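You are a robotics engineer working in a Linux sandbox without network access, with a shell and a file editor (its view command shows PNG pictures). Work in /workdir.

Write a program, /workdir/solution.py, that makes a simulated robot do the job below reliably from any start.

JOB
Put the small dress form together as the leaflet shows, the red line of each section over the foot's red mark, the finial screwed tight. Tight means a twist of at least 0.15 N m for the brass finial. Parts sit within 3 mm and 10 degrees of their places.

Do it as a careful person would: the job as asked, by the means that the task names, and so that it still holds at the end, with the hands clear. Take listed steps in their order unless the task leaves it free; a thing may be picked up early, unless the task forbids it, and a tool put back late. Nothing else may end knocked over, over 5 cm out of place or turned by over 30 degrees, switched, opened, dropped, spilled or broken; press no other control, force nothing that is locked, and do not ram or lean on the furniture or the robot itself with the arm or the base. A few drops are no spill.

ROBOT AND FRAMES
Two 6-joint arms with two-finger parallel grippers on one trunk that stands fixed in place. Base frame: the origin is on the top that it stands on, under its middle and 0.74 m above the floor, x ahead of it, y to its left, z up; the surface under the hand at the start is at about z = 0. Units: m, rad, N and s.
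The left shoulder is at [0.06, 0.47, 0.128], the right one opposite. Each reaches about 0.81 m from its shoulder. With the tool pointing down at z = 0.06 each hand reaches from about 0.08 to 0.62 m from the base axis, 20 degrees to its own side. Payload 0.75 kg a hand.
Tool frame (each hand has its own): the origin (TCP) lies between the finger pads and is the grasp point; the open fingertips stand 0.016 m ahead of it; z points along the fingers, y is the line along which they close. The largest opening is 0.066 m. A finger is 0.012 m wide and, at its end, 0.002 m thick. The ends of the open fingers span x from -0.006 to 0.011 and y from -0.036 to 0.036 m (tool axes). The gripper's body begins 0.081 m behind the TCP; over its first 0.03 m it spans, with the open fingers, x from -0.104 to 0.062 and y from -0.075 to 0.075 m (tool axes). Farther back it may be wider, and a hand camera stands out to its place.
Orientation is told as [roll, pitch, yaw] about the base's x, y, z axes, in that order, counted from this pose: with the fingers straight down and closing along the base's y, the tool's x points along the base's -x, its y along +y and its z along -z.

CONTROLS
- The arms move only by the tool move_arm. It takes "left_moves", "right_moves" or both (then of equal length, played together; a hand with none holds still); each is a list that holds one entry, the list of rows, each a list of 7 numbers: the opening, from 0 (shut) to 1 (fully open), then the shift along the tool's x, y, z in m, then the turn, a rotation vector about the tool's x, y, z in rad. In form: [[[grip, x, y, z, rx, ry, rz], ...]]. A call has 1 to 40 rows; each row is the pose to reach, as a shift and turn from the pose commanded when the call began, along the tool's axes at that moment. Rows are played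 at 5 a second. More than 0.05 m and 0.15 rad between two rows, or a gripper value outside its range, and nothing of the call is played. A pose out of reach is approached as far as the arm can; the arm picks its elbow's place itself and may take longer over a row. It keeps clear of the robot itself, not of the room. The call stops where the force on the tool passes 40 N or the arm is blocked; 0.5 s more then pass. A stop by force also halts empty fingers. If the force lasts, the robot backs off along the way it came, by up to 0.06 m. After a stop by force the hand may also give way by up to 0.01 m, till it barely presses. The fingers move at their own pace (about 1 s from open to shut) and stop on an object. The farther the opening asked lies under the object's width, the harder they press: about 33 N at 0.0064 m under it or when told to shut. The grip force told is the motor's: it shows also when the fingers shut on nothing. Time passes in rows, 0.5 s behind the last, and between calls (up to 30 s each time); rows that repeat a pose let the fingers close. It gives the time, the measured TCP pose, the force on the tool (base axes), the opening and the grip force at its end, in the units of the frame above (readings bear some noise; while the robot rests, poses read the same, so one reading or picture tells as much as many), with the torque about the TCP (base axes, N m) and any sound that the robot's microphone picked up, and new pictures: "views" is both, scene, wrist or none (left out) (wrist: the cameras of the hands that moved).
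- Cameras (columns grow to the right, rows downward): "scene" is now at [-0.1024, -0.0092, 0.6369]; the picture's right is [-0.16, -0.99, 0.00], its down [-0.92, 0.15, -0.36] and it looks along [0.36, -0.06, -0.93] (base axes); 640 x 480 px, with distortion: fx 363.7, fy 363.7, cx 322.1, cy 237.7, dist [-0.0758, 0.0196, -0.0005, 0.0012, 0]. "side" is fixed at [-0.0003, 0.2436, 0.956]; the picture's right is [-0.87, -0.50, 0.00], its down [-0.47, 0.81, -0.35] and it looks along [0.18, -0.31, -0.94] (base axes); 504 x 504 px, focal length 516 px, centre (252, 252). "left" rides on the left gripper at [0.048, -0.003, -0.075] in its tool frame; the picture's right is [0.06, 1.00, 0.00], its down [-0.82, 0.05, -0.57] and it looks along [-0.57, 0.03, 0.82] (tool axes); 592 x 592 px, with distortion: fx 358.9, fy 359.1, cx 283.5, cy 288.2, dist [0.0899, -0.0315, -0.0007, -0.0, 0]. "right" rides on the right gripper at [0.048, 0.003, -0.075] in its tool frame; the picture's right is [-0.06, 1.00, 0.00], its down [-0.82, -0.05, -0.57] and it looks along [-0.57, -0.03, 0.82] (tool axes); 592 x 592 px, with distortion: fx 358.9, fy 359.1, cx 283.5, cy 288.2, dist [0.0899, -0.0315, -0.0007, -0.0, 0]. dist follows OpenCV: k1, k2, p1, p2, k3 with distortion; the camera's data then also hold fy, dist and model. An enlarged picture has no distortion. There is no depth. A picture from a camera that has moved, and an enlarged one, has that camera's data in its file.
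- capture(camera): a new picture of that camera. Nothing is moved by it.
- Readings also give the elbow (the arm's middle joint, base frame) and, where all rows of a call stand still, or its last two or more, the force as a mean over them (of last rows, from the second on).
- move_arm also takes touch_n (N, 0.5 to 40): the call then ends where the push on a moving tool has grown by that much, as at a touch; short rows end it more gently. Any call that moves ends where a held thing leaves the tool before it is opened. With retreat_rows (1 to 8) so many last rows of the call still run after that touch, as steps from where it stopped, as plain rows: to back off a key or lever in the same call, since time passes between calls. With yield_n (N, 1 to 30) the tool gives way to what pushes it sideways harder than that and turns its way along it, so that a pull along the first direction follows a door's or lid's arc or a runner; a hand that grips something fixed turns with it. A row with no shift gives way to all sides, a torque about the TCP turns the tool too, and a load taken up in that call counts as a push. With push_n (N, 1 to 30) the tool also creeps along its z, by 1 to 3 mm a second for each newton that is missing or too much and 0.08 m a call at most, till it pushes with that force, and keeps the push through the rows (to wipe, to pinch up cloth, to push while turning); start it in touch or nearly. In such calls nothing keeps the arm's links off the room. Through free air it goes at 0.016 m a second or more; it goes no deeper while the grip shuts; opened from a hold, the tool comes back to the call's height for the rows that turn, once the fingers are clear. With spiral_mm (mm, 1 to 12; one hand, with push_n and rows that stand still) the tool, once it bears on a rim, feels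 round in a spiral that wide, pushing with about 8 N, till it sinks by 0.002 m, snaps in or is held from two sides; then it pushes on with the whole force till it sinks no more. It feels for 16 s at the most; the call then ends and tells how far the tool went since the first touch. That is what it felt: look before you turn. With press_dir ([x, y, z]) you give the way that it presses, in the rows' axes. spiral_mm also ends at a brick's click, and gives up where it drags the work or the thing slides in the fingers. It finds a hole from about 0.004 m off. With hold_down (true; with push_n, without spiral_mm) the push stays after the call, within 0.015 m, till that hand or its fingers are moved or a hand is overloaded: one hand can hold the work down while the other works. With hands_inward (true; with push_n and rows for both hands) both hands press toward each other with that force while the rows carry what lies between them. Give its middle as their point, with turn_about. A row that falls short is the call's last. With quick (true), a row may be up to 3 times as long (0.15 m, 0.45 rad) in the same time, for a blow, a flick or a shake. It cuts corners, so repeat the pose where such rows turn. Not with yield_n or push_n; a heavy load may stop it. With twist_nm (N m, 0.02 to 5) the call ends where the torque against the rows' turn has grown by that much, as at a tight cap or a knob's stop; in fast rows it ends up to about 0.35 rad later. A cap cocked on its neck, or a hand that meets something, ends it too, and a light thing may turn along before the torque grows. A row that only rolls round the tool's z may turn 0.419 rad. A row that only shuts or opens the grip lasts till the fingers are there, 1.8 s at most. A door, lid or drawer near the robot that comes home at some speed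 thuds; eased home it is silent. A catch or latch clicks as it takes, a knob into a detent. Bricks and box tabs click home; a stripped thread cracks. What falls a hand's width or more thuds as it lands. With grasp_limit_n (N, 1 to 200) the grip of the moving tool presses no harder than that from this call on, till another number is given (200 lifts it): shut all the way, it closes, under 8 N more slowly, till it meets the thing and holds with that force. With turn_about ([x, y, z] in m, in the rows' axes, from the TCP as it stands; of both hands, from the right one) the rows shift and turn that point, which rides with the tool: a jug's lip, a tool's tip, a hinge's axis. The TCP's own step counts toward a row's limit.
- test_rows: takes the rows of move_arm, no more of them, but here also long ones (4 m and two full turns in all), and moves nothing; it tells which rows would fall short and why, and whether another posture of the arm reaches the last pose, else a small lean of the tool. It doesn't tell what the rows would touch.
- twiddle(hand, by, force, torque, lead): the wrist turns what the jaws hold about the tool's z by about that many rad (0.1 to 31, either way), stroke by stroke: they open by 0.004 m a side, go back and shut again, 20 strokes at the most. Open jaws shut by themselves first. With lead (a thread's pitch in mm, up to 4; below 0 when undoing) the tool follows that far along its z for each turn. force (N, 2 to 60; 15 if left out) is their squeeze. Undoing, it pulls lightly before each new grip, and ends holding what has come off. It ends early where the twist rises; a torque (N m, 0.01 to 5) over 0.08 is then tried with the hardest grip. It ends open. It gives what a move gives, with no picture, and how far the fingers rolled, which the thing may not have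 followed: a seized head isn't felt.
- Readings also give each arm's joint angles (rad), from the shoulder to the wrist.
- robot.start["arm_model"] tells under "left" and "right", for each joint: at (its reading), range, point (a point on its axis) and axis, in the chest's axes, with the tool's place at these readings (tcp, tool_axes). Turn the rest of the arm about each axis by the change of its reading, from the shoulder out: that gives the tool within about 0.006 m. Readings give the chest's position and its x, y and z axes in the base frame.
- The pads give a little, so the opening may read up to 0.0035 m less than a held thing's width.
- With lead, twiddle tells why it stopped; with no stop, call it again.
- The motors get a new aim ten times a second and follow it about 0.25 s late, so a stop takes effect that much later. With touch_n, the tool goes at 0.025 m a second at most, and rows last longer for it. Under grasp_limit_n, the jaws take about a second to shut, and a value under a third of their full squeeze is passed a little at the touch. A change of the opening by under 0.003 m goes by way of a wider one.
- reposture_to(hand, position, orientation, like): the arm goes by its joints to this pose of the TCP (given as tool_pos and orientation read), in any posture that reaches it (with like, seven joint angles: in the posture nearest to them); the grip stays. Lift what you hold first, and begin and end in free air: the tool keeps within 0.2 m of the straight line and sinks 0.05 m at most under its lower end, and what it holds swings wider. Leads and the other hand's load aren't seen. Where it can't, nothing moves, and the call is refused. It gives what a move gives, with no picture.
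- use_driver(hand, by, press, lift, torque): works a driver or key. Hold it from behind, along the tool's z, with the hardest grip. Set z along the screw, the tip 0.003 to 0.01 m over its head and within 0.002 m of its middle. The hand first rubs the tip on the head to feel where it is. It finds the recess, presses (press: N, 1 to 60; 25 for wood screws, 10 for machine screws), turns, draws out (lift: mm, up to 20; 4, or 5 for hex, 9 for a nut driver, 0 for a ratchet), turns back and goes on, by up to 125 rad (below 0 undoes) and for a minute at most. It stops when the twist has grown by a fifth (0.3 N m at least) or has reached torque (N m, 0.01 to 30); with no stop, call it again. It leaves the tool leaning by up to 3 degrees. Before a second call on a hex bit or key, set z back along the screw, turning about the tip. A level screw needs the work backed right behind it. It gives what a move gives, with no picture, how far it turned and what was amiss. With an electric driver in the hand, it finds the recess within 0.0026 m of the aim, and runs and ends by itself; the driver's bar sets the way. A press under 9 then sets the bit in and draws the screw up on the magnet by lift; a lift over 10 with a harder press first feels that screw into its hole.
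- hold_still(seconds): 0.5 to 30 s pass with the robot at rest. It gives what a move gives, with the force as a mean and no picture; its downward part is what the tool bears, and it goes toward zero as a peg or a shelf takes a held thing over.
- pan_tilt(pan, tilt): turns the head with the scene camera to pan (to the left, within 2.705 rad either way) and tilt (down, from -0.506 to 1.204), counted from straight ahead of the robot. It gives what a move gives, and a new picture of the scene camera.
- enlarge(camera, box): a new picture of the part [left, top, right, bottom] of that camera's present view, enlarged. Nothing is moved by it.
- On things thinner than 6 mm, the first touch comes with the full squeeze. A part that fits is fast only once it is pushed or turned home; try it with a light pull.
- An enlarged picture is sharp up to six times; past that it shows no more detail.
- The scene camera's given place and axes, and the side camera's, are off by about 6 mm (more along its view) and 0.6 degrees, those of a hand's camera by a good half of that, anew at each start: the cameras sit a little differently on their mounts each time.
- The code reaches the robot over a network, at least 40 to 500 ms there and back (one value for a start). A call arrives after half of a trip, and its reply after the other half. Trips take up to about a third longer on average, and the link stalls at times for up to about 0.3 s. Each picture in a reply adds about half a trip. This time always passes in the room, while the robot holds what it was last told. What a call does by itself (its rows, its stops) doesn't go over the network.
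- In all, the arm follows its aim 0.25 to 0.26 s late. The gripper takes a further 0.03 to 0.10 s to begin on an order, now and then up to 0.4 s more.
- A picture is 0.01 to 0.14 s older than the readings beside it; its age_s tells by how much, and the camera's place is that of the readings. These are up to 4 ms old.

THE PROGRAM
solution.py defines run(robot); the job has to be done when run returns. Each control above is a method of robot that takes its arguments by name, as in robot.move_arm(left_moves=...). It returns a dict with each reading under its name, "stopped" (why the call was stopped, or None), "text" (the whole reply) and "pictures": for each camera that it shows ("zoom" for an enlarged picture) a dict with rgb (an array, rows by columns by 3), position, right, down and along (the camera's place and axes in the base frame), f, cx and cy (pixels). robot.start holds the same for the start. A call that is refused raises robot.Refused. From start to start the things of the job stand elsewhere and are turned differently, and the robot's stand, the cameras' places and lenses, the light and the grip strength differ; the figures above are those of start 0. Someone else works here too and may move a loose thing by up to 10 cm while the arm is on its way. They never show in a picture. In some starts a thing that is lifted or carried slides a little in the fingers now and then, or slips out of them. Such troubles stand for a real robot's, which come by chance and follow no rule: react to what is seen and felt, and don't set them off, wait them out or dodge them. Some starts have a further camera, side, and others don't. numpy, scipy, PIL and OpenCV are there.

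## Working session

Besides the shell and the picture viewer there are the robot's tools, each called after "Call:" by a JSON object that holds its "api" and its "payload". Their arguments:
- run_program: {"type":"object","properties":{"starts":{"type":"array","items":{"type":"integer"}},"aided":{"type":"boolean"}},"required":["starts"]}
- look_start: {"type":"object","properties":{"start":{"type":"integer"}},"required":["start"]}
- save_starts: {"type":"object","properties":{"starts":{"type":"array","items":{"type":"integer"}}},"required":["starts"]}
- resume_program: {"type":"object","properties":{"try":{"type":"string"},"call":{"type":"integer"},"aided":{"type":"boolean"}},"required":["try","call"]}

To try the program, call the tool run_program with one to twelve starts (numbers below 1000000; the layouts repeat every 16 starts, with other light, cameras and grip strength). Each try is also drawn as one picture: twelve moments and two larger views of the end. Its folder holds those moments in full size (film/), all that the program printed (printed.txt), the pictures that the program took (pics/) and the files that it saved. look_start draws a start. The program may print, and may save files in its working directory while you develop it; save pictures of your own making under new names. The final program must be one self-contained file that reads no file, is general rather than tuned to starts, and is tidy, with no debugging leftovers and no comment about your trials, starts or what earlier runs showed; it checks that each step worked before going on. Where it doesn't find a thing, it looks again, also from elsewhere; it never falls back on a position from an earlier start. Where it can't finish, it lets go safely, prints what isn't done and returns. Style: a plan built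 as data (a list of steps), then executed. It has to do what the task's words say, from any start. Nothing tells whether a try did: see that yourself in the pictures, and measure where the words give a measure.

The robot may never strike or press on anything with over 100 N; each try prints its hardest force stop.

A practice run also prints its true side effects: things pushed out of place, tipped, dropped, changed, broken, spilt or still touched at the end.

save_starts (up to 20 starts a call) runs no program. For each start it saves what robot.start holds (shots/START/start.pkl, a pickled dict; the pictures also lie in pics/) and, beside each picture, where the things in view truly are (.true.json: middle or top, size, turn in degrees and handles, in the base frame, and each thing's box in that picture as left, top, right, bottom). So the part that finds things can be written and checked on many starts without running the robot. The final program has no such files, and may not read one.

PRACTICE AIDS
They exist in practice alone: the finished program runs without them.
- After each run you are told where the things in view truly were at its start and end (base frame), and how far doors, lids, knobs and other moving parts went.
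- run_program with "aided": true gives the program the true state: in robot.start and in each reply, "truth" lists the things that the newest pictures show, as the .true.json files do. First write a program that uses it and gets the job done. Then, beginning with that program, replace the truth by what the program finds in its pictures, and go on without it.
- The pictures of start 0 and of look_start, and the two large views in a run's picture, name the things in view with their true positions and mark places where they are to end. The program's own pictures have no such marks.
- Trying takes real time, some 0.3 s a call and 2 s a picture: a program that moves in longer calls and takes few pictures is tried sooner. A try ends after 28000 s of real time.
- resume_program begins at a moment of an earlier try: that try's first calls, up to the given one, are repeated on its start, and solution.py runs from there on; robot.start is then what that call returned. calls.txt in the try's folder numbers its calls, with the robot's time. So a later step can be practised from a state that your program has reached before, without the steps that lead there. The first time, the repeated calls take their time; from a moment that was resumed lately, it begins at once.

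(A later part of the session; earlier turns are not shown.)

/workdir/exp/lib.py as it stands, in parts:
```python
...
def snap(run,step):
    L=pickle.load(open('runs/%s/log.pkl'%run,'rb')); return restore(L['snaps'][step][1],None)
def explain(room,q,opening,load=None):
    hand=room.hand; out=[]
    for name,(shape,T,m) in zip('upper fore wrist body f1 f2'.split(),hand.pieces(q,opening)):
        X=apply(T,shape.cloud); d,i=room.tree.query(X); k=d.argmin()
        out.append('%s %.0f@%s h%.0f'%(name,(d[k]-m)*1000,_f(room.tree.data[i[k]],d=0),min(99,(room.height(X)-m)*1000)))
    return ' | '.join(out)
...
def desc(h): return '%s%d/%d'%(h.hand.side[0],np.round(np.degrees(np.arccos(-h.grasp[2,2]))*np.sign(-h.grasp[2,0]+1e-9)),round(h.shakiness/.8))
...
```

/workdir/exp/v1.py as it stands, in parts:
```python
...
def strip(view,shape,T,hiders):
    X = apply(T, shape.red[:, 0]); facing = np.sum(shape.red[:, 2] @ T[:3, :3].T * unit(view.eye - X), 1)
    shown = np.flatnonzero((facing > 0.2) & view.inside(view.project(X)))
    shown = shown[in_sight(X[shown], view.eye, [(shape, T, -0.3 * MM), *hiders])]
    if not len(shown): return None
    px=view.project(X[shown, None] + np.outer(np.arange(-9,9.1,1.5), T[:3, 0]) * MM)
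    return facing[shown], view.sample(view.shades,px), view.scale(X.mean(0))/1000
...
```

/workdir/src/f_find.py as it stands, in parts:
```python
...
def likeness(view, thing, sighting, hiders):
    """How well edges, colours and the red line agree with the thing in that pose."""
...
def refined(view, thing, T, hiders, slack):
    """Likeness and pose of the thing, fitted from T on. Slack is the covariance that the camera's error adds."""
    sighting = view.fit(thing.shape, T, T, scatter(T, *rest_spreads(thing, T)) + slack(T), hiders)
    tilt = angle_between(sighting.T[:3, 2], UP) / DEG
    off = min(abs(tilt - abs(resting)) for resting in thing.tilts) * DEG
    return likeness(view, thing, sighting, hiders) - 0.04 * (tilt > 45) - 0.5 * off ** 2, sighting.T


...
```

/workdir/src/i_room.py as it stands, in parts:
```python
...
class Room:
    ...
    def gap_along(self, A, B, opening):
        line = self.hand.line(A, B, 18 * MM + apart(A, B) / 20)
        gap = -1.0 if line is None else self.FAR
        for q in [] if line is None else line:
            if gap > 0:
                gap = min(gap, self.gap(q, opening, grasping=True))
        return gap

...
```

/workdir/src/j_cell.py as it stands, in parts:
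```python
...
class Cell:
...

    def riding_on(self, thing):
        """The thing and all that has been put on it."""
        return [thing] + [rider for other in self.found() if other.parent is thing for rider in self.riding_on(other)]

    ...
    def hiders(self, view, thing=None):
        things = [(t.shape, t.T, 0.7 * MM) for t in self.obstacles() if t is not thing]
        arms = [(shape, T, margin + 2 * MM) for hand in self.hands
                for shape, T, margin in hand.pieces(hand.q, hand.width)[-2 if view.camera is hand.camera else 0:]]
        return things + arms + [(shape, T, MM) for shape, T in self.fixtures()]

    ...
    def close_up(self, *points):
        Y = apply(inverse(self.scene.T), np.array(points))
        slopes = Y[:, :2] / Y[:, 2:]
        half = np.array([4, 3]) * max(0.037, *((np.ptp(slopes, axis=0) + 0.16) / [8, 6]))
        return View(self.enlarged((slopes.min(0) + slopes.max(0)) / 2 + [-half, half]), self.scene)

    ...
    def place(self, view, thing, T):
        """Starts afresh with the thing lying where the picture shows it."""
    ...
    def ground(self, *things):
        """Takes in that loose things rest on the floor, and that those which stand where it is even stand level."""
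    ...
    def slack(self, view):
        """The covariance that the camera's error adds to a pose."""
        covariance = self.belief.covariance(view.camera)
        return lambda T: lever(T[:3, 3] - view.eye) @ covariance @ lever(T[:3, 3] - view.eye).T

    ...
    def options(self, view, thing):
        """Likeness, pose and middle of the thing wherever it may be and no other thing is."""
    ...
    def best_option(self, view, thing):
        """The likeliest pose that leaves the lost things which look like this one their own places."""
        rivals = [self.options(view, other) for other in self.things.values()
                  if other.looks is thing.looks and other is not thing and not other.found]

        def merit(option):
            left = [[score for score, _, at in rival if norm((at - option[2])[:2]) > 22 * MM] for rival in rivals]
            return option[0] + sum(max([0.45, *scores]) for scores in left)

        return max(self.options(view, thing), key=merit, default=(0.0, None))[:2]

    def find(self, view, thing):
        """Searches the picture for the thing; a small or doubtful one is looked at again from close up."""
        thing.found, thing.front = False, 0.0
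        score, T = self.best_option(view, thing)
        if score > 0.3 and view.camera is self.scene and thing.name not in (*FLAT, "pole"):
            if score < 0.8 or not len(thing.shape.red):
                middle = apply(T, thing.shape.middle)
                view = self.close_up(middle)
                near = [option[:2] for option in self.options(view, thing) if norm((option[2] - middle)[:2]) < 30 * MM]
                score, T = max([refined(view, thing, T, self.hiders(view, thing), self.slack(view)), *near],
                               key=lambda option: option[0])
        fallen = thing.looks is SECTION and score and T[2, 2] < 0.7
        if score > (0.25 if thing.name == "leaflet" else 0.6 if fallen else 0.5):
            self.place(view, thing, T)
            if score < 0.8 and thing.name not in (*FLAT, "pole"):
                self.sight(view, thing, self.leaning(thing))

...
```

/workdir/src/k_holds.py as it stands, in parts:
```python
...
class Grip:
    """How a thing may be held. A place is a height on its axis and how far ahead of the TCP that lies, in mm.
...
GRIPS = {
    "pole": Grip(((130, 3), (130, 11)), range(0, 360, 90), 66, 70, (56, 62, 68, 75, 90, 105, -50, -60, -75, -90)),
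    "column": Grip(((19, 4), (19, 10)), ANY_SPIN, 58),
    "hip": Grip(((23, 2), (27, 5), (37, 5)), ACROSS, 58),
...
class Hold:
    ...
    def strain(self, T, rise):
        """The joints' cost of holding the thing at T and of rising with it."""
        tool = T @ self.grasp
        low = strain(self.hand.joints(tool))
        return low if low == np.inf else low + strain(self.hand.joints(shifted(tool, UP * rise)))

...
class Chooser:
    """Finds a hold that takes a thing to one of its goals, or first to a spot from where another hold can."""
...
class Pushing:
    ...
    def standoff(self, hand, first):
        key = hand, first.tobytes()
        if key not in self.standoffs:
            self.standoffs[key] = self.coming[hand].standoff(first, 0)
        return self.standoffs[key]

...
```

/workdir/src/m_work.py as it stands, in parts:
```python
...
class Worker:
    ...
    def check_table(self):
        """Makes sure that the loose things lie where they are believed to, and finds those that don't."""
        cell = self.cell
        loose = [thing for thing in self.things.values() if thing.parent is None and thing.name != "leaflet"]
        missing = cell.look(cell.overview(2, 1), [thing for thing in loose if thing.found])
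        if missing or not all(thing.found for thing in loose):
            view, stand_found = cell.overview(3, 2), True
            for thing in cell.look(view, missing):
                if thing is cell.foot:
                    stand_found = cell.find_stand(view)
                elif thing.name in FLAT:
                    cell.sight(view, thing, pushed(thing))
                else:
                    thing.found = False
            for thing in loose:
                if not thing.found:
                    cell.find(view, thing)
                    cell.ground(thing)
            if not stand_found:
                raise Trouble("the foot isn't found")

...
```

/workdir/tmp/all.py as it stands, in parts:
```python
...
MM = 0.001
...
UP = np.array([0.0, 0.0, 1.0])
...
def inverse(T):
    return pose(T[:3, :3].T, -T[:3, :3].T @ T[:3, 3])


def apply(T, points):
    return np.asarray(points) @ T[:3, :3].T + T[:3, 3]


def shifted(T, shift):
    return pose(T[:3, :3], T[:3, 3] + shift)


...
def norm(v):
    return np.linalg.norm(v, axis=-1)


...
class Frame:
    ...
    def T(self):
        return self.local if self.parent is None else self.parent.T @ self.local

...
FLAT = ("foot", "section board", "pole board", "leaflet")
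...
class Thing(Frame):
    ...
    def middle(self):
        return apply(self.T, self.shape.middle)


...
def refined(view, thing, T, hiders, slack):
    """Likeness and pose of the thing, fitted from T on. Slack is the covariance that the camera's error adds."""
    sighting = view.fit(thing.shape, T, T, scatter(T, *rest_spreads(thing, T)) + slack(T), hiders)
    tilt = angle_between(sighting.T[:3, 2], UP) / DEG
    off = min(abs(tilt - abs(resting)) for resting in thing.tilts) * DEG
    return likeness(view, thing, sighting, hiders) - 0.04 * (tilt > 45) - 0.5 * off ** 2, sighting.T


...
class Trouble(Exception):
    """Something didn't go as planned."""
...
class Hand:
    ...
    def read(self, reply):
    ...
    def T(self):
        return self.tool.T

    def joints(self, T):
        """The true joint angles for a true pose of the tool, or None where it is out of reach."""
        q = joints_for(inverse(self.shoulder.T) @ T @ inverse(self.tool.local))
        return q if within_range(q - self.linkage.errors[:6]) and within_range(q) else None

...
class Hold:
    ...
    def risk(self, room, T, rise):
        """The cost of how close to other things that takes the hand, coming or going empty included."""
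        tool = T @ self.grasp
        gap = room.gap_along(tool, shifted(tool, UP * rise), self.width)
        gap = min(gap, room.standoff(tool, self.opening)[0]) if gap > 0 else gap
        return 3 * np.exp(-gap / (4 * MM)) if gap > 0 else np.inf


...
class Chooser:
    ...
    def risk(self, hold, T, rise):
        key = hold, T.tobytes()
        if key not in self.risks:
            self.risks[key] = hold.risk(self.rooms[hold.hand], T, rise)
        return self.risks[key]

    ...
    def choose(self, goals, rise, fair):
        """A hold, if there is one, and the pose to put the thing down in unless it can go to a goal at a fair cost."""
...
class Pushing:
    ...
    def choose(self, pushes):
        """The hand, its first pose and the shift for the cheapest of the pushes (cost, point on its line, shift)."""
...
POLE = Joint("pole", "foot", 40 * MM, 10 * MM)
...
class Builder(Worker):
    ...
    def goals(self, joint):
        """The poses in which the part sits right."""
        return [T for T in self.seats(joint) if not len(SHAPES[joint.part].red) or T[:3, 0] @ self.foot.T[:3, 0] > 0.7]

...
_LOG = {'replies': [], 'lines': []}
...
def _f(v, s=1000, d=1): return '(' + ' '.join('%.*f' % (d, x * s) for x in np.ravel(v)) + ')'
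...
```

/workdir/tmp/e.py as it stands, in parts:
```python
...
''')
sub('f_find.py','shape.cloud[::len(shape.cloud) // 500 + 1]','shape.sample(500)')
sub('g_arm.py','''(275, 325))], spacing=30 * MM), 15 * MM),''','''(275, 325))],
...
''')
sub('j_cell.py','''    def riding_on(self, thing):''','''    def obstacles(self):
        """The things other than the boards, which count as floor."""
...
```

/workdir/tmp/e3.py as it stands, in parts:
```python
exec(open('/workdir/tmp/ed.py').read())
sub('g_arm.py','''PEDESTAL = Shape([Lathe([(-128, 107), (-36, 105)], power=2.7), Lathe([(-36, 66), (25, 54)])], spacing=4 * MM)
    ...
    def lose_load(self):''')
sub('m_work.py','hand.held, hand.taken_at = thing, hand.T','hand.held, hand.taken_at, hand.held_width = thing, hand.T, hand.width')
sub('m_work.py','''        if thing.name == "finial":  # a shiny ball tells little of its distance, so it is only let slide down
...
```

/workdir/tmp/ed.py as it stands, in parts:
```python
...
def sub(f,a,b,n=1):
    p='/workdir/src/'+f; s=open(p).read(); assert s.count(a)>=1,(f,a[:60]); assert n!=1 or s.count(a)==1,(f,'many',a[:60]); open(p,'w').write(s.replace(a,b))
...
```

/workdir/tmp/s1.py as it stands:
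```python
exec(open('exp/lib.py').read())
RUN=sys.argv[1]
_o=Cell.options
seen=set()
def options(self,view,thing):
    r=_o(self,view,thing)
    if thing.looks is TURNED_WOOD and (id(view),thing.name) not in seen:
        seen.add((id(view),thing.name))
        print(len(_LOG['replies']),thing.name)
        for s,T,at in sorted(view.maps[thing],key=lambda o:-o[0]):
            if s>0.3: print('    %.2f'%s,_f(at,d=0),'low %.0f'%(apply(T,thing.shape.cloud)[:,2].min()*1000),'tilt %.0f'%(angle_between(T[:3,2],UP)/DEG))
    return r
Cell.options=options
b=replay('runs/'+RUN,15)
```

```bash
cd /workdir; export LC_ALL=C OMP_NUM_THREADS=1; cat src/i_room.py; sed -n 235,262p src/k_holds.py; cat > tmp/s3.py <<'E'
exec(open('exp/lib.py').read())
b=snap('045_start136',4); c=b.cell; t=c.pole
ch=Chooser(c,t)
print('pole',_f(t.middle),_f(t.T[:3,2],1,2),_f(t.T[:3,0],1,2))
for h in ch.holds:
    s=h.strain(t.T,ch.lift)
    if s<np.inf:
        tool=t.T@h.grasp; room=ch.rooms[h.hand]
        g=room.gap_along(tool,shifted(tool,UP*ch.lift),h.width); so=room.standoff(tool,h.opening)[0]
        print(desc(h),'z',_f(tool[:3,2],1,2),'strain %.2f gap %.1f standoff %.1f'%(s,g*1000,so*1000),explain(room,h.hand.joints(tool),h.opening))
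E
python tmp/s3.py
```

```text
# ---------------------------------------------------------------- keeping clear

LEVERS = np.array([0.45, 0.45, 0.4, 0.15, 0.22, 0.12])  # about how far each joint moves the hand, in m a rad


def strain(q):
    """A cost that grows as joints near their ends or the arm nears a singular posture."""
    if q is None:
        return np.inf
    return np.sum(np.exp((LOWEST - q) / 0.2) + np.exp((q - HIGHEST) / 0.1))


class Room:
    """All that one hand has to keep off. Poses, by name, may stand in for those of things; None leaves one out."""
    FAR = 38 * MM

    def __init__(self, cell, hand, **poses):
        self.hand, self.cell = hand, cell
        other, = (other for other in cell.hands if other is not hand)
        solids = [(t.shape, poses.get(t.name, t.T)) for t in cell.obstacles() if t is not hand.held]
        solids += cell.fixtures() + [piece[:2] for piece in other.pieces(other.q, other.width)]
        clouds = [apply(T, shape.cloud) for shape, T in solids if T is not None]
        self.tree = cKDTree(np.vstack(clouds + [cell.clutter]), balanced_tree=False, compact_nodes=False)

    def distance(self, X, margin):
        return self.tree.query(X, distance_upper_bound=self.FAR + margin)[0].min() - margin

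    def height(self, X):
        X = X[X[:, 2] < 2 * self.FAR]
        return (X[:, 2] - self.cell.floor(X, 2 * MM)).min(initial=np.inf)

    def gaps(self, q, opening, load=None, grasping=False):
        """How much more than they must the load and each piece of the arm keep off everything."""
        pieces, clouds = self.hand.pieces(q, opening), []
        if load:
            pieces.append((load.shape, self.hand.shoulder.T @ tool_pose(q) @ load.local, 2 * MM))
        for shape, T, margin in reversed(pieces):
            X = apply(T, shape.sample(1500))
            clouds.append(X)
            if grasping and shape in FINGERS.values():
                yield min(self.FAR, 2 * self.distance(X, margin)) if self.height(X) > 0.7 * MM else -1.0
            else:
                yield min(self.FAR, self.distance(X, margin), self.height(X) - margin)
        barred = self.barred(q, np.vstack(clouds[-6:-3])[::2])
        yield -barred if barred > 0 else self.FAR

    def gap(self, q, opening, grasping=False):
        """The least of the empty arm's gaps, or the first that is lacking."""
        least = self.FAR
        for gap in self.gaps(q, opening, grasping=grasping):
            least = min(least, gap)
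            if least < 0:
                break
        return least

    def barred(self, q, X):
        """How deep points of the hand, where the readings put them, lie in the space that the robot keeps it out of."""
        hand = self.hand
        links = [hand.base @ T for T in link_poses(q - hand.linkage.error(q))]
        X = apply(links[3] @ inverse(hand.shoulder.T @ tool_pose(q)), X)
        own = [(shape, links[link], margin) for link, shape, margin in BODY[:2]]
        own += [(PEDESTAL, hand.base, 4 * MM), (MAST, np.eye(4), 4 * MM)]
        return max(solid.depth(apply(inverse(T), X)).max() + margin
                   for shape, T, margin in own for solid in shape.solids)

    def gap_along(self, A, B, opening):
        line = self.hand.line(A, B, 18 * MM + apart(A, B) / 20)
        gap = -1.0 if line is None else self.FAR
        for q in [] if line is None else line:
            if gap > 0:
                gap = min(gap, self.gap(q, opening, grasping=True))
        return gap

    def standoff(self, T, opening):
        """The gap that is kept on the way between the tool's pose and the best place to come from, and that place."""
        back = unit(np.cross(T[:3, 1], UP))
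        back *= np.sign(back @ (T[:3, 0] * 0.1 - T[:3, 2]))
        best = (-1.0, T)
        for rank, way in enumerate([-T[:3, 2] * 55 * MM, UP * 60 * MM, back * 50 * MM + UP * 8 * MM]):
            if best[0] < 5 * MM:
                gap = self.gap_along(T, shifted(T, way), opening) * 0.7 ** rank
                best = max(best, (gap, shifted(T, way)), key=lambda option: option[0])
        return best

    def route(self, goal, opening, load, margin):
        """Lines of joint angles to the goal that keep the margin, or at need half of it, except near their ends.

        There a piece of the arm may touch nothing just because another piece is close to something.
        """
        hand, random, share = self.hand, self.cell.random, 1.0
        ends = [(q, np.fromiter(self.gaps(q, opening, load), float) - 2 * MM) for q in (hand.q, goal)]
        ends = [(q, np.minimum(gaps, max(gaps.min(), 6 * MM))) for q, gaps in ends]

        def free(q):
            needed = np.min([gaps + 0.12 * norm((q - end) * LEVERS) for end, gaps in ends], 0).clip(max=margin)
            return all(gap > min(need, share * need) for gap, need in zip(self.gaps(q, opening, load), needed))

        def steps(a, b):
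            return np.linspace(a, b, int(norm((a - b) * LEVERS) / (6 * MM + share * margin / 2)) + 2)[1:]

        def grow(tree, target):
            """Extends the nearest branch toward the target while that is free, and returns it."""
            branch = tree[norm(([branch[-1] for branch in tree] - target) * LEVERS).argmin()]
            for q in itertools.takewhile(free, steps(branch[-1], target)):
                branch = [*branch, q]
                tree.append(branch)
            return branch

        trees, beacons = ([[hand.q]], [[goal]]), np.array([hand.q, goal, hand.joints(hand.rest)])
        for trial in range(500):
            side, spread = trial % 2, min(0.004 * trial, 0.12) * random.random() / LEVERS
            around = (random.dirichlet([1, 1, 0.6]) @ beacons if random.random() < 0.4
                      else trees[side][random.integers(len(trees[side]))][-1])
            one = grow(trees[side], np.clip(around + random.normal(0, spread), LOWEST + 0.1, HIGHEST - 0.1)
                       if trial else goal)
            other = grow(trees[1 - side], one[-1])
            if np.allclose(one[-1], other[-1]):
                way, lines = (one + other[-2::-1])[::1 - 2 * side], []
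                while len(way) > 1:
                    last = next(k for k in range(len(way) - 1, 0, -1)
                                if k == 1 or all(map(free, random.permutation(steps(way[0], way[k])))))
                    lines, way = [*lines, np.linspace(way[0], way[last], 25)], way[last:]
                return lines
            share = max(0.5, share - 0.002)
        raise Trouble(f"the {hand.side} hand has no free way")

    def risk(self, hand, first, shift):
        gap = self.standoff(hand, first)[0]
        if gap > 0:
            gap = min(gap, self.under_way[hand].gap_along(first, shifted(first, shift + unit(shift) * 8 * MM), 0))
        return np.exp(-gap / (4 * MM)) if gap > 0 else np.inf

    def choose(self, pushes):
        """The hand, its first pose and the shift for the cheapest of the pushes (cost, point on its line, shift)."""
        options = []
        for cost, point, shift in pushes:
            starts = self.on_top() if self.dragged else self.behind(point, unit(shift))
            for (more, first), hand in itertools.product(starts, self.cell.hands):
                more += strain(hand.joints(first))
                if more < np.inf:
                    more += strain(hand.joints(shifted(first, shift + unit(shift) * 8 * MM)))
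                options.append((cost + more, hand, first, shift))
        options = cheapest(options, self.risk, 8)
        if not options:
            raise Trouble(f"the {self.thing.name} can't be pushed to a better place")
        return options[0][1:]


class Tipping:
    """A fallen thing's quarter turn from T onto the face that lies ahead.

    One that fits between the fingers is pinched and rolled over. A longer one is scooped up by its overhanging end.
    """
pole (118.9 -336.1 29.1) (0.98 -0.21 0.00) (0.21 0.98 -0.01)
r56/0 z (-0.37 0.93 -0.01) strain 0.19 gap -2.1 standoff -1.0 upper 21@(110 -491 152) h99 | fore -7@(155 -520 23) h-7 | wrist -8@(159 -458 19) h-31 | body -5@(163 -464 27) h-51 | f1 -1@(137 -397 15) h-18 | f2 -1@(156 -407 62) h34
r56/1 z (-0.37 0.93 -0.01) strain 0.17 gap -2.2 standoff -1.6 upper 21@(110 -491 152) h99 | fore -2@(154 -524 24) h-7 | wrist -8@(167 -463 35) h-30 | body -5@(153 -439 11) h-51 | f1 -2@(106 -380 11) h-17 | f2 -2@(145 -392 69) h34
r62/0 z (-0.27 0.96 -0.01) strain 0.30 gap -2.2 standoff -0.9 upper 20@(110 -491 152) h99 | fore -10@(162 -516 62) h-8 | wrist -9@(165 -459 31) h-32 | body -5@(162 -427 82) h-51 | f1 -2@(99 -376 15) h-17 | f2 -1@(113 -370 62) h34
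r62/1 z (-0.27 0.96 -0.01) strain 0.26 gap -1.9 standoff -1.4 upper 21@(105 -500 151) h99 | fore -11@(160 -499 23) h-7 | wrist -8@(135 -544 13) h-31 | body -6@(164 -435 58) h-51 | f1 -2@(140 -400 15) h-17 | f2 -1@(104 -368 58) h34
r68/0 z (-0.17 0.99 -0.01) strain 0.47 gap -2.9 standoff -1.0 upper 20@(105 -500 151) h99 | fore -10@(133 -559 55) h-9 | wrist -9@(94 -490 0) h-32 | body -5@(151 -427 11) h-51 | f1 -2@(111 -379 15) h-17 | f2 -1@(113 -370 62) h34
r68/1 z (-0.17 0.99 -0.01) strain 0.40 gap -3.3 standoff -0.9 upper 21@(102 -504 150) h99 | fore -10@(143 -550 78) h-8 | wrist -9@(131 -561 62) h-32 | body -6@(154 -441 11) h-51 | f1 -1@(152 -422 15) h-17 | f2 -1@(98 -366 55) h34
r75/0 z (-0.05 1.00 -0.01) strain 0.76 gap -2.5 standoff -1.3 upper 19@(99 -508 150) h99 | fore -12@(156 -531 70) h-10 | wrist -9@(139 -552 30) h-33 | body -5@(162 -443 28) h-51 | f1 -1@(140 -400 15) h-17 | f2 -1@(144 -390 70) h34
r75/1 z (-0.05 1.00 -0.01) strain 0.64 gap -2.3 standoff -1.2 upper 20@(95 -511 150) h99 | fore -10@(100 -562 11) h-9 | wrist -9@(118 -561 22) h-32 | body -5@(118 -444 105) h-51 | f1 -2@(91 -380 4) h-17 | f2 -1@(93 -365 58) h34
r90/1 z (0.21 0.98 -0.01) strain 1.46 gap -2.7 standoff -0.5 upper 20@(65 -524 152) h99 | fore -12@(83 -568 92) h-10 | wrist -9@(37 -480 0) h-32 | body -5@(163 -464 27) h-51 | f1 -1@(78 -377 7) h-17 | f2 -1@(98 -366 58) h34
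r105/1 z (0.46 0.89 -0.01) strain 2.05 gap -2.1 standoff -1.7 upper 21@(25 -512 150) h99 | fore -10@(-4 -566 43) h-10 | wrist -9@(2 -532 0) h-29 | body -4@(153 -491 7) h-51 | f1 -1@(73 -373 15) h-17 | f2 -1@(74 -364 62) h34
r-50/0 z (-0.79 -0.61 0.01) strain 0.24 gap -1000.0 standoff -490.0 upper 22@(94 -427 150) h99 | fore 20@(341 -210 0) h-18 | wrist 28@(340 -226 0) h-38 | body 2@(204 -333 12) h-61 | f1 13@(193 -330 14) h-27 | f2 16@(105 -367 43) h33
r-50/1 z (-0.79 -0.61 0.01) strain 0.29 gap -1000.0 standoff -490.0 upper 22@(94 -427 150) h99 | fore 16@(341 -202 0) h-19 | wrist 22@(340 -218 0) h-38 | body 9@(204 -333 12) h-61 | f1 13@(193 -330 14) h-27 | f2 22@(193 -330 26) h33
r-60/0 z (-0.67 -0.74 0.01) strain 0.30 gap -1000.0 standoff -490.0 upper 22@(89 -424 150) h99 | fore 30@(219 -112 7) h-11 | wrist 34@(214 -115 2) h-37 | body 12@(204 -333 12) h-61 | f1 23@(105 -371 27) h-27 | f2 16@(107 -368 43) h33
r-60/1 z (-0.67 -0.74 0.01) strain 0.36 gap -1000.0 standoff -490.0 upper 22@(89 -424 150) h99 | fore 29@(221 -110 7) h-12 | wrist 31@(216 -114 2) h-37 | body 20@(204 -333 12) h-61 | f1 24@(193 -330 14) h-27 | f2 23@(109 -368 43) h33
r-75/0 z (-0.46 -0.89 0.01) strain 0.35 gap -1000.0 standoff -490.0 upper 21@(82 -420 151) h99 | fore -10@(192 -116 15) h-12 | wrist -5@(185 -123 0) h-36 | body 35@(197 -331 12) h-61 | f1 24@(107 -372 27) h-27 | f2 17@(109 -368 43) h33
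r-75/1 z (-0.46 -0.89 0.01) strain 0.43 gap -1000.0 standoff -490.0 upper 21@(82 -420 151) h99 | fore -10@(189 -122 9) h-12 | wrist -8@(189 -119 0) h-36 | body 42@(197 -331 12) h-61 | f1 31@(110 -372 29) h-27 | f2 25@(109 -368 43) h33
r-90/0 z (-0.21 -0.98 0.01) strain 0.35 gap -1000.0 standoff -490.0 upper 22@(73 -417 150) h99 | fore -11@(172 -113 16) h-12 | wrist -6@(174 -122 0) h-36 | body 43@(17 -125 15) h-61 | f1 25@(101 -370 27) h-27 | f2 19@(100 -366 43) h33
r-90/1 z (-0.21 -0.98 0.01) strain 0.42 gap -1000.0 standoff -490.0 upper 22@(73 -417 150) h99 | fore -10@(169 -119 11) h-12 | wrist -8@(176 -116 15) h-36 | body 37@(18 -124 15) h-61 | f1 28@(72 -303 15) h-27 | f2 27@(100 -366 43) h33
r-50/0 z (-0.63 0.13 -0.77) strain 0.63 gap -4.2 standoff -0.9 upper 50@(45 -508 153) h99 | fore 100@(153 -404 90) h99 | wrist 48@(153 -404 90) h99 | body -4@(160 -423 86) h37 | f1 29@(193 -330 26) h3 | f2 -1@(123 -375 78) h4
r-50/1 z (-0.63 0.13 -0.77) strain 0.61 gap -0.4 standoff -1.3 upper 50@(17 -465 153) h99 | fore 107@(153 -404 90) h99 | wrist 55@(154 -406 90) h99 | body -0@(160 -423 90) h44 | f1 32@(192 -333 26) h9 | f2 -1@(121 -375 90) h10
r-60/0 z (-0.49 0.09 -0.87) strain 0.33 gap -3.5 standoff -1.2 upper 46@(26 -496 153) h99 | fore 100@(146 -394 90) h99 | wrist 51@(149 -398 90) h99 | body -4@(157 -414 90) h54 | f1 33@(71 -308 22) h3 | f2 -1@(117 -372 74) h4
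r-60/1 z (-0.49 0.09 -0.87) strain 0.32 gap 2.9 standoff -1.1 upper 45@(21 -496 153) h99 | fore 108@(146 -394 90) h99 | wrist 58@(150 -400 90) h99 | body 3@(160 -423 90) h61 | f1 37@(71 -308 26) h10 | f2 -1@(129 -379 90) h11
r-75/0 z (-0.25 0.04 -0.97) strain 0.13 gap 5.9 standoff -1.5 upper 38@(29 -508 153) h99 | fore 95@(102 -436 153) h99 | wrist 56@(136 -391 92) h99 | body 6@(93 -418 115) h99 | f1 35@(71 -305 26) h4 | f2 -2@(129 -379 82) h5
r-75/1 z (-0.25 0.04 -0.97) strain 0.12 gap 8.2 standoff -1.0 upper 37@(25 -504 153) h99 | fore 100@(102 -436 153) h99 | wrist 64@(136 -391 92) h99 | body 8@(92 -419 123) h99 | f1 38@(71 -305 26) h12 | f2 -1@(125 -377 86) h12
r-90/0 z (-0.00 -0.01 -1.00) strain 0.12 gap 1.8 standoff -1.4 upper 33@(58 -524 153) h99 | fore 88@(82 -420 151) h99 | wrist 61@(81 -419 146) h99 | body 2@(73 -409 111) h99 | f1 34@(72 -303 26) h6 | f2 -1@(123 -375 78) h6
r-90/1 z (-0.00 -0.01 -1.00) strain 0.10 gap 3.4 standoff -1.4 upper 32@(58 -524 153) h99 | fore 93@(82 -420 151) h99 | wrist 63@(82 -420 151) h99 | body 3@(74 -411 119) h99 | f1 36@(72 -303 26) h14 | f2 -1@(115 -372 82) h14
r56/0 z (-0.72 -0.69 0.01) strain 0.27 gap -1000.0 standoff -490.0 upper 22@(89 -424 150) h99 | fore 35@(342 -194 0) h-19 | wrist 42@(341 -210 0) h-37 | body 32@(193 -330 17) h-61 | f1 17@(105 -367 43) h33 | f2 22@(193 -330 14) h-27
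r56/1 z (-0.72 -0.69 0.01) strain 0.33 gap -1000.0 standoff -490.0 upper 22@(89 -424 150) h99 | fore 30@(342 -186 0) h-11 | wrist 36@(341 -202 0) h-37 | body 29@(334 -305 0) h-61 | f1 24@(107 -368 43) h33 | f2 22@(193 -330 14) h-27
r62/0 z (-0.65 -0.76 0.01) strain 0.31 gap -1000.0 standoff -490.0 upper 22@(88 -423 150) h99 | fore 23@(216 -114 7) h-11 | wrist 27@(211 -116 2) h-37 | body 39@(334 -297 0) h-61 | f1 17@(105 -367 43) h33 | f2 24@(103 -372 25) h-27
r62/1 z (-0.65 -0.76 0.01) strain 0.37 gap -1000.0 standoff -490.0 upper 21@(88 -423 150) h99 | fore 21@(221 -110 7) h-12 | wrist 24@(216 -114 2) h-37 | body 34@(335 -289 0) h-61 | f1 24@(107 -368 43) h33 | f2 28@(193 -330 14) h-27
r68/0 z (-0.56 -0.83 0.01) strain 0.33 gap -1000.0 standoff -490.0 upper 21@(82 -420 151) h99 | fore 4@(209 -117 9) h-12 | wrist 9@(204 -120 -0) h-37 | body 46@(336 -281 0) h-61 | f1 17@(105 -367 43) h33 | f2 24@(105 -371 27) h-27
r68/1 z (-0.56 -0.83 0.01) strain 0.41 gap -1000.0 standoff -490.0 upper 21@(82 -420 151) h99 | fore 1@(215 -114 9) h-12 | wrist 4@(209 -117 -0) h-37 | body 42@(336 -273 0) h-61 | f1 25@(107 -368 43) h33 | f2 31@(108 -370 31) h-27
r75/0 z (-0.46 -0.89 0.01) strain 0.35 gap -1000.0 standoff -490.0 upper 21@(82 -420 151) h99 | fore -10@(192 -116 15) h-12 | wrist -5@(185 -123 0) h-36 | body 56@(337 -257 0) h-61 | f1 18@(107 -368 43) h33 | f2 24@(105 -371 27) h-27
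r75/1 z (-0.46 -0.89 0.01) strain 0.43 gap -1000.0 standoff -490.0 upper 21@(82 -420 151) h99 | fore -10@(189 -122 9) h-12 | wrist -8@(189 -119 0) h-36 | body 53@(338 -250 0) h-61 | f1 25@(109 -368 43) h33 | f2 31@(108 -370 31) h-27
r90/0 z (-0.21 -0.98 0.01) strain 0.34 gap -1000.0 standoff -490.0 upper 22@(73 -417 150) h99 | fore -11@(172 -113 16) h-12 | wrist -6@(174 -122 0) h-36 | body 53@(62 -301 12) h-61 | f1 19@(100 -366 43) h33 | f2 24@(72 -303 15) h-27
r90/1 z (-0.21 -0.98 0.01) strain 0.42 gap -1000.0 standoff -490.0 upper 22@(73 -417 150) h99 | fore -10@(169 -119 11) h-12 | wrist -8@(176 -116 15) h-36 | body 61@(62 -301 12) h-61 | f1 27@(100 -366 43) h33 | f2 26@(72 -303 15) h-27
r105/0 z (0.05 -1.00 0.01) strain 0.28 gap -1000.0 standoff -490.0 upper 21@(62 -416 153) h99 | fore -1@(141 -102 9) h-12 | wrist 5@(144 -106 0) h-37 | body 38@(60 -301 12) h-61 | f1 17@(100 -366 43) h33 | f2 13@(72 -303 15) h-27
r105/1 z (0.05 -1.00 0.01) strain 0.34 gap -1000.0 standoff -490.0 upper 21@(62 -416 153) h99 | fore -5@(139 -98 10) h-12 | wrist -1@(140 -101 0) h-37 | body 46@(60 -301 12) h-61 | f1 23@(72 -303 26) h33 | f2 16@(72 -303 15) h-27
r-50/0 z (-0.47 0.88 -0.01) strain 0.12 gap -1000.0 standoff -490.0 upper 22@(110 -491 152) h99 | fore 10@(160 -510 27) h-6 | wrist -9@(161 -460 23) h-30 | body -5@(146 -414 11) h-51 | f1 -1@(117 -372 62) h34 | f2 -1@(112 -395 0) h-20
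r-50/1 z (-0.47 0.88 -0.01) strain 0.10 gap -1000.0 standoff -490.0 upper 22@(110 -491 152) h99 | fore 8@(264 -500 40) h-6 | wrist -8@(167 -468 39) h-29 | body -5@(148 -419 11) h-51 | f1 -1@(145 -392 69) h34 | f2 -1@(115 -388 3) h-18
r-60/0 z (-0.30 0.95 -0.01) strain 0.25 gap -1000.0 standoff -490.0 upper 20@(110 -491 152) h99 | fore -11@(160 -491 23) h-8 | wrist -8@(163 -511 58) h-31 | body -5@(152 -431 11) h-51 | f1 -1@(113 -370 62) h34 | f2 -1@(126 -387 15) h-17
r-60/1 z (-0.30 0.95 -0.01) strain 0.21 gap -1000.0 standoff -490.0 upper 21@(110 -491 152) h99 | fore -10@(138 -548 23) h-7 | wrist -8@(166 -483 51) h-31 | body -5@(153 -439 11) h-51 | f1 -1@(148 -396 70) h34 | f2 -2@(140 -400 15) h-17
r-75/0 z (-0.05 1.00 -0.01) strain 0.74 gap -1000.0 standoff -490.0 upper 19@(99 -508 150) h99 | fore -12@(156 -531 70) h-10 | wrist -9@(139 -552 30) h-33 | body -5@(151 -415 19) h-51 | f1 -1@(94 -365 51) h34 | f2 -1@(126 -387 15) h-17
r-75/1 z (-0.05 1.00 -0.01) strain 0.62 gap -1000.0 standoff -490.0 upper 20@(95 -511 150) h99 | fore -10@(100 -562 11) h-9 | wrist -9@(118 -561 22) h-32 | body -5@(118 -444 105) h-51 | f1 -1@(100 -367 58) h34 | f2 -2@(117 -382 15) h-17
r-90/1 z (0.21 0.98 -0.01) strain 1.45 gap -1000.0 standoff -490.0 upper 20@(65 -524 152) h99 | fore -12@(83 -568 92) h-10 | wrist -9@(37 -480 0) h-32 | body -4@(154 -434 14) h-51 | f1 -1@(128 -377 55) h34 | f2 -1@(128 -391 11) h-17
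r56/0 z (-0.55 0.11 -0.83) strain 0.04 gap -4.4 standoff -1.2 upper 48@(41 -512 153) h99 | fore 100@(149 -398 90) h99 | wrist 49@(150 -400 90) h99 | body -4@(154 -418 92) h43 | f1 -1@(117 -372 74) h5 | f2 30@(71 -308 24) h5
r56/1 z (-0.55 0.11 -0.83) strain 0.03 gap 0.3 standoff -1.3 upper 47@(26 -492 153) h99 | fore 107@(150 -400 90) h99 | wrist 57@(153 -404 90) h99 | body 0@(160 -423 90) h49 | f1 -1@(117 -373 90) h12 | f2 35@(71 -308 26) h12
r62/0 z (-0.46 0.09 -0.88) strain 0.05 gap -3.6 standoff -1.5 upper 44@(21 -496 153) h99 | fore 101@(145 -392 90) h99 | wrist 51@(149 -398 90) h99 | body -4@(154 -418 92) h58 | f1 -2@(104 -369 90) h5 | f2 31@(71 -308 22) h5
r62/1 z (-0.46 0.09 -0.88) strain 0.04 gap 4.0 standoff -1.4 upper 44@(21 -496 153) h99 | fore 108@(146 -394 90) h99 | wrist 59@(149 -398 90) h99 | body 4@(154 -418 92) h99 | f1 -1@(117 -373 82) h12 | f2 35@(71 -308 26) h12
r68/0 z (-0.37 0.07 -0.93) strain 0.06 gap 1.7 standoff -1.6 upper 41@(25 -504 153) h99 | fore 99@(102 -436 153) h99 | wrist 54@(145 -392 90) h99 | body 2@(150 -411 92) h99 | f1 -2@(97 -367 90) h5 | f2 32@(71 -308 19) h5
r68/1 z (-0.37 0.07 -0.93) strain 0.05 gap 9.2 standoff -1.3 upper 40@(22 -501 153) h99 | fore 104@(102 -436 153) h99 | wrist 61@(143 -400 92) h99 | body 9@(150 -418 92) h99 | f1 -1@(104 -369 86) h13 | f2 35@(71 -308 26) h12
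r75/0 z (-0.25 0.04 -0.97) strain 0.08 gap 6.1 standoff -1.1 upper 38@(29 -508 153) h99 | fore 95@(102 -436 153) h99 | wrist 56@(136 -391 92) h99 | body 6@(93 -418 115) h99 | f1 -1@(133 -382 90) h5 | f2 33@(71 -305 26) h5
r75/1 z (-0.25 0.04 -0.97) strain 0.06 gap 8.2 standoff -1.2 upper 37@(25 -504 153) h99 | fore 100@(102 -436 153) h99 | wrist 64@(136 -391 92) h99 | body 8@(92 -419 123) h99 | f1 -1@(109 -369 78) h13 | f2 35@(71 -308 26) h13
r90/0 z (-0.00 -0.01 -1.00) strain 0.11 gap 1.8 standoff -1.4 upper 33@(58 -524 153) h99 | fore 88@(82 -420 151) h99 | wrist 61@(81 -419 146) h99 | body 2@(73 -409 111) h99 | f1 -1@(117 -372 74) h6 | f2 31@(72 -303 26) h6
r90/1 z (-0.00 -0.01 -1.00) strain 0.09 gap 3.4 standoff -1.5 upper 32@(58 -524 153) h99 | fore 93@(82 -420 151) h99 | wrist 63@(82 -420 151) h99 | body 3@(74 -411 119) h99 | f1 -2@(113 -371 82) h14 | f2 33@(72 -303 26) h14
r105/0 z (0.25 -0.07 -0.97) strain 0.11 gap 1.0 standoff -1.4 upper 34@(58 -524 153) h99 | fore 83@(62 -416 153) h99 | wrist 52@(57 -414 142) h99 | body 1@(69 -408 109) h99 | f1 -1@(102 -368 70) h5 | f2 26@(72 -303 26) h4
r105/1 z (0.25 -0.07 -0.97) strain 0.09 gap 2.7 standoff -1.3 upper 32@(58 -524 153) h99 | fore 88@(62 -416 153) h99 | wrist 54@(57 -415 146) h99 | body 3@(65 -409 115) h99 | f1 -1@(104 -368 78) h12 | f2 29@(72 -303 26) h12
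```

```bash
cd /workdir; export LC_ALL=C OMP_NUM_THREADS=1; grep -n "PEDESTAL\b.*=\|^FINGERS\|^MAST" -A3 src/g_arm.py src/h_hand.py | cut -c1-170; cat > tmp/s4.py <<'E'
exec(open('exp/lib.py').read())
for RUN in sorted(glob.glob('runs/037_*')+glob.glob('runs/045_*')):
    RUN=RUN[5:]
    b=snap(RUN,4); c=b.cell; t=c.pole
    h=min(c.hands,key=lambda h:norm(h.base[:2,3]-t.middle[:2]))
    l=apply(inverse(t.T),[*h.base[:2,3],t.middle[2]])
    ch=Chooser(c,t); ok=[]
    for hd in ch.holds:
        if hd.strain(t.T,ch.lift)<np.inf and (t.T@hd.grasp)[2,2]<-0.5:
            r=ch.risk(hd,t.T,ch.lift)
            if r<np.inf: ok.append(r)
    used=[l_ for l_ in open('runs/%s/notes.txt'%RUN) if 'choose pole' in l_]
    print(RUN,int(RUN[-3:])%16,_f(t.middle,d=0),'side %.0f along %.0f'%(norm(l[:2])*1000,l[2]*1000),len(ok),'%.2f'%min(ok,default=9),[u.split('pole')[1].strip()[:60] for u in used],flush=True)
E
python tmp/s4.py
```

```text
src/g_arm.py:102:FINGERS = {side: Shape([Prism([(z, x0, x1, *sorted((0, side * thick))) for z, x0, x1, thick in
src/g_arm.py-103-                               [(-81, -28, 30, 30), (-50, -28, 30, 24), (16, -6, 9, 2.5)]])], spacing=5 * MM)
src/g_arm.py-104-           for side in (-1, 1)}
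src/g_arm.py-105-# What the robot keeps its own arms off: each pedestal, from its shoulder, and the head's mast.
src/g_arm.py:106:PEDESTAL = Shape([Lathe([(-128, 90), (-93, 107), (-36, 105)], sharp=(1,), power=2.7), Lathe([(-36, 66), (25, 54)])],
src/g_arm.py-107-                 spacing=4 * MM)
src/g_arm.py:108:MAST = Shape([Lathe([(0, 38), (30, 50), (60, 50)]), Prism([(40, -42, 22, -29, 29), (600, -182, -118, -29, 29)])],
src/g_arm.py-109-             spacing=6 * MM)
037_start118 6 (184 -246 28) side 201 along -21 20 0.00 ['right angle 68 (0.0 2.8 131.1) direct']
037_start119 7 (175 -304 29) side 158 along 10 20 0.00 ['right angle 68 (0.0 2.8 131.1) direct']
037_start120 8 (126 -332 29) side 149 along 102 10 0.52 ['right angle 68 (0.0 10.2 134.1) direct']
037_start121 9 (151 -238 24) side 234 along 50 19 0.00 ['right angle 68 (0.0 2.8 131.1) direct']
037_start122 10 (110 -285 28) side 185 along 88 20 0.00 ['right angle 68 (0.0 2.8 131.1) direct']
037_start123 11 (155 -341 29) side 129 along 42 11 0.00 ['right angle 62 (0.0 2.6 131.4) direct']
037_start124 12 (149 -342 26) side 129 along 48 12 0.00 ['right angle 56 (0.0 2.5 131.7) direct']
037_start125 13 (196 -320 28) side 127 along -22 20 0.00 ['right angle 68 (0.0 2.8 131.1) direct']
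037_start126 14 (148 -301 26) side 170 along 50 20 0.00 ['right angle 62 (0.0 2.6 131.4) direct']
037_start127 15 (121 -309 29) side 162 along 77 20 0.01 ['right angle 62 (0.0 2.6 131.4) direct']
037_start128 0 (160 -288 26) side 181 along 36 20 0.00 ['right angle 56 (0.0 2.5 131.7) direct']
037_start129 1 (168 -331 29) side 131 along 18 18 0.00 ['right angle 68 (0.0 2.8 131.1) direct']
045_start130 2 (180 -318 28) side 156 along 22 20 0.00 ['right angle 68 (0.0 2.8 131.1) direct']
045_start131 3 (182 -317 29) side 165 along 31 20 0.00 ['right angle 68 (0.0 2.8 131.1) direct']
045_start132 4 (134 -284 26) side 195 along 90 20 0.00 ['right angle 68 (0.0 2.8 131.1) direct']
045_start133 5 (199 -319 28) side 165 along 15 20 0.00 ['right angle 68 (0.0 2.8 131.1) direct']
045_start134 6 (182 -248 28) side 201 along -19 20 0.00 ['right angle 68 (0.0 2.8 131.1) direct']
045_start135 7 (164 -320 27) side 143 along 23 20 0.00 ['right angle 68 (0.0 2.8 131.1) direct']
045_start136 8 (119 -336 29) side 143 along 107 0 9.00 ['right angle -50 (0.0 8.4 137.1) (258 -288 25)', 'right angle 68 (0.0 10.2 134.1) direct']
045_start137 9 (152 -237 26) side 236 along 49 20 0.00 ['right angle 68 (0.0 2.8 131.1) direct']
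045_start138 10 (120 -285 27) side 186 along 77 20 0.00 ['right angle 68 (0.0 2.8 131.1) direct']
045_start139 11 (156 -343 29) side 127 along 39 12 0.00 ['right angle 62 (0.0 2.6 131.4) direct']
045_start140 12 (154 -335 27) side 135 along 42 13 0.00 ['right angle 62 (0.0 2.6 131.4) direct']
045_start141 13 (209 -321 28) side 123 along -35 20 0.00 ['right angle 68 (0.0 2.8 131.1) direct']
```

```bash
cd /workdir; export LC_ALL=C OMP_NUM_THREADS=1; cat tmp/ed.py mkres.sh exp/blob.py build.sh; cat > tmp/e1.py <<'E'
exec(open('/workdir/tmp/ed.py').read())
sub('k_holds.py','''    "pole": Grip(((130, 3), (130, 11)), range(0, 360, 90), 66, 70, (56, 62, 68, 75, 90, 105, -50, -60, -75, -90)),
''','''    "pole": Grip(((130, 3), (130, 11), (157, 9), (103, 9)), range(0, 360, 90), 66, 70,
                 (45, 56, 62, 68, 75, 90, 105, -40, -50, -60, -75, -90)),
''')
sub('j_cell.py','''    def find(self, view, thing):
        """Searches the picture for the thing; a small or doubtful one is looked at again from close up."""
        thing.found, thing.front = False, 0.0
        score, T = self.best_option(view, thing)
        if score > 0.3 and view.camera is self.scene and thing.name not in (*FLAT, "pole"):
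            if score < 0.8 or not len(thing.shape.red):
                middle = apply(T, thing.shape.middle)
                view = self.close_up(middle)
                near = [option[:2] for option in self.options(view, thing) if norm((option[2] - middle)[:2]) < 30 * MM]
                score, T = max([refined(view, thing, T, self.hiders(view, thing), self.slack(view)), *near],
                               key=lambda option: option[0])
        fallen''','''    def best_near(self, view, thing, middle):
        """Likeness and pose of the thing, were it about there."""
        return max((option[:2] for option in self.options(view, thing) if norm((option[2] - middle)[:2]) < 30 * MM),
                   key=lambda option: option[0], default=(0.0, None))

    def give_place(self, view, rivals, middle, score):
        """Lets one of the rivals have the place if it fits there clearly better than this score. Tells if one does."""
        claim, T, rival = max(((*self.best_near(view, rival, middle), rival) for rival in rivals),
                              key=lambda option: option[0], default=(0.0, None, None))
        if claim > max(score + 0.08, 0.65):
            self.place(view, rival, T)
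            return True

    def find(self, view, thing):
        """Searches the picture for the thing; a small or doubtful one is looked at again from close up."""
        thing.found, thing.front, first_view = False, 0.0, view
        score, T = self.best_option(view, thing)
        if score > 0.3 and view.camera is self.scene and thing.name not in (*FLAT, "pole"):
            if score < 0.8 or not len(thing.shape.red):
                middle = apply(T, thing.shape.middle)
                view = self.close_up(middle)
                score, T = max(refined(view, thing, T, self.hiders(view, thing), self.slack(view)),
                               self.best_near(view, thing, middle), key=lambda option: option[0])
                if self.give_place(view, [other for other in self.alike(thing) if not other.found], middle, score):
                    return self.find(first_view, thing)
        fallen''')
sub('j_cell.py','''        rivals = [self.options(view, other) for other in self.things.values()
                  if other.looks is thing.looks and other is not thing and not other.found]
''','''        rivals = [self.options(view, other) for other in self.alike(thing) if not other.found]
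''')
sub('j_cell.py','''    def riding_on(self, thing):''','''    def alike(self, thing):
        """The other loose things that may be mistaken for this one."""
        return [other for other in self.things.values()
                if other.looks is thing.looks and other is not thing and other.parent is None]

    def riding_on(self, thing):''')
E
python tmp/e1.py; grep -n "def place" -A10 src/j_cell.py
```

```text
import re
def sub(f,a,b,n=1):
    p='/workdir/src/'+f; s=open(p).read(); assert s.count(a)>=1,(f,a[:60]); assert n!=1 or s.count(a)==1,(f,'many',a[:60]); open(p,'w').write(s.replace(a,b))
def cut(f,a,b,new):
    """replace from the start of a up to (not including) b; b=None: to the end"""
    p='/workdir/src/'+f; s=open(p).read(); i=s.index(a); j=len(s) if b is None else s.index(b,i); open(p,'w').write(s[:i]+new+s[j:])
#!/bin/sh
# usage: mkres.sh snap.b64 exp.py  : builds a solution that restores the snapshot and calls experiment(builder)
export LC_ALL=C
{ cat src/*.py exp/wrap.py; echo "_SNAP = '$(cat $1)'"; cat $2; cat <<'E2'

def _run(robot):
    experiment(restore(base64.b64decode(_SNAP), robot))
E2
} > solution.py
python -m py_compile solution.py
import pickle,base64,sys
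L=pickle.load(open('runs/%s/log.pkl'%sys.argv[1],'rb')); n,blob=L['snaps'][int(sys.argv[2])]
open('tmp/blob.b64','w').write(base64.b64encode(blob).decode()); print('call',n)
#!/bin/sh
export LC_ALL=C
if [ "$1" = final ]; then cat src/*.py > solution.py; else cat src/*.py $1 exp/wrap.py > solution.py; fi
python -m py_compile solution.py
170:    def place(self, view, thing, T):
171-        """Starts afresh with the thing lying where the picture shows it."""
172-        self.belief.put(thing, T)
173-        self.belief.loosen(thing, 20 * MM, 10 * DEG, pose(None, thing.middle))
174-        covariance = self.belief.covariance(thing, view.camera)
175-        fit = view.fit(thing.shape, T, T, covariance, self.hiders(view, thing), (2, 1.3))
176-        misfit = scatter(T, *((0.01, 0.1) if thing.name == "leaflet" else (0.5 * MM, 2 * DEG)), T)
177-        self.belief.fuse(thing, view.camera, fit.T, np.linalg.solve(np.eye(6) + fit.weight @ misfit, fit.weight))
178-        thing.found = True
179-
180-    def even_floor(self, thing):
```

```bash
cd /workdir; export LC_ALL=C OMP_NUM_THREADS=1; cat > tmp/e2.py <<'E'
exec(open('/workdir/tmp/ed.py').read())
sub('j_cell.py','''        thing.found, thing.front, first_view = False, 0.0, view
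''','''        thing.found, first_view = False, view
''')
sub('j_cell.py','''fit.weight))
        thing.found = True
''','''fit.weight))
        thing.found, thing.front = True, 0.0
''')
sub('j_cell.py','''        if claim > max(score + 0.08, 0.65):
            self.place(view, rival, T)
            return True
''','''        if claim < max(score + 0.08, 0.65):
            return False
        self.place(view, rival, T)
        return True
''')
sub('m_work.py','''            for thing in loose:
                if not thing.found:
                    cell.find(view, thing)
                    cell.ground(thing)
''','''            lost = [thing for thing in loose if not thing.found]
            for thing in lost:
                if not thing.found:
                    cell.find(view, thing)
            cell.ground(*lost)
''')
sub('m_work.py','''            cell.find(view, thing)
            cell.ground(thing)
            raise Trouble(f"the {thing.name} isn't where it was")
''','''            thing.found = False
            if not cell.give_place(view, cell.alike(thing), thing.middle, cell.best_near(view, thing, thing.middle)[0]):
                cell.find(view, thing)
            cell.ground(thing, *cell.alike(thing))
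            raise Trouble(f"the {thing.name} isn't where it was")
''')
sub('f_find.py','''    return likeness(view, thing, sighting, hiders) - 0.04 * (tilt > 45) - 0.5 * off ** 2, sighting.T
''','''    lowest = apply(sighting.T, thing.shape.cloud)[:, 2].min()
    afloat = max(-lowest, lowest - 8 * MM, 0) / (10 * MM + 3 * np.sqrt(slack(T)[2, 2]))
    unlikely = 0.04 * (tilt > 45) + 0.5 * off ** 2 + 0.15 * min(afloat, 1) ** 2
    return likeness(view, thing, sighting, hiders) - unlikely, sighting.T
''')
E
python tmp/e2.py; awk 'length>120' src/*.py; python tmp/s1.py 045_start135; cat > tmp/s5.py <<'E'
exec(open('exp/lib.py').read())
b=snap('045_start136',4); c=b.cell; t=c.pole; T0=t.local.copy(); B0=c.things['pole board'].local.copy()
for dx,dy in [(0,0),(0,-5),(0,-10),(0,-15),(-20,0),(-20,-8),(-40,0),(20,-15),(20,-25)]:
    s=np.array([dx,dy,0])*MM; t.local=shifted(T0,s); c.things['pole board'].local=shifted(B0,s)
    t0=time.time(); ch=Chooser(c,t); _LOG['lines'].clear(); ch.choose(b.goals(POLE),POLE.rise,3.5); print(dx,dy,_LOG['lines'][-1],'%.0fs'%(time.time()-t0))
E
python tmp/s5.py
```

```text
11 plate
    0.79 (205 -107 26) low 21 tilt 3
    0.79 (205 -107 27) low 22 tilt 3
    0.72 (-11 187 12) low 5 tilt 10
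    0.71 (211 -109 15) low 8 tilt 7
    0.71 (-11 187 12) low 5 tilt 10
    0.70 (-11 187 12) low 5 tilt 10
    0.37 (-23 184 22) low 6 tilt 82
11 column
    0.80 (201 -106 20) low 2 tilt 0
    0.78 (201 -106 20) low 2 tilt 0
    0.78 (201 -106 20) low 2 tilt 0
    0.63 (-10 190 3) low -19 tilt 16
    0.61 (-10 190 1) low -21 tilt 16
    0.59 (-9 190 -0) low -22 tilt 16
12 column
    0.51 (-8 194 -11) low -32 tilt 14
    0.47 (-10 189 3) low -18 tilt 16
    0.47 (-10 189 3) low -18 tilt 16
12 plate
    0.82 (-10 188 8) low 3 tilt 0
    0.82 (-10 188 8) low 3 tilt 0
    0.82 (-10 188 8) low 3 tilt 0
13 plate
    0.59 (209 -109 19) low 10 tilt 21
    0.58 (209 -109 20) low 10 tilt 20
    0.58 (209 -109 20) low 10 tilt 20
13 column
    0.92 (200 -105 22) low 4 tilt 0
    0.92 (200 -105 22) low 4 tilt 0
    0.91 (200 -105 22) low 4 tilt 0
0 0   0  choose pole right angle 45 (0.0 6.4 163.4) direct 2s
0 -5   0  choose pole right angle 45 (0.0 6.4 163.4) direct 1s
0 -10   0  choose pole right angle 45 (0.0 6.4 163.4) direct 4s
0 -15   0  choose pole right angle -40 (0.0 5.8 163.9) (258 -308 25) 3s
-20 0   0  choose NONE 2s
-20 -8   0  choose NONE 1s
-40 0   0  choose NONE 2s
20 -15   0  choose pole right angle 45 (0.0 6.4 163.4) direct 2s
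20 -25   0  choose pole right angle 45 (0.0 6.4 163.4) direct 1s
```

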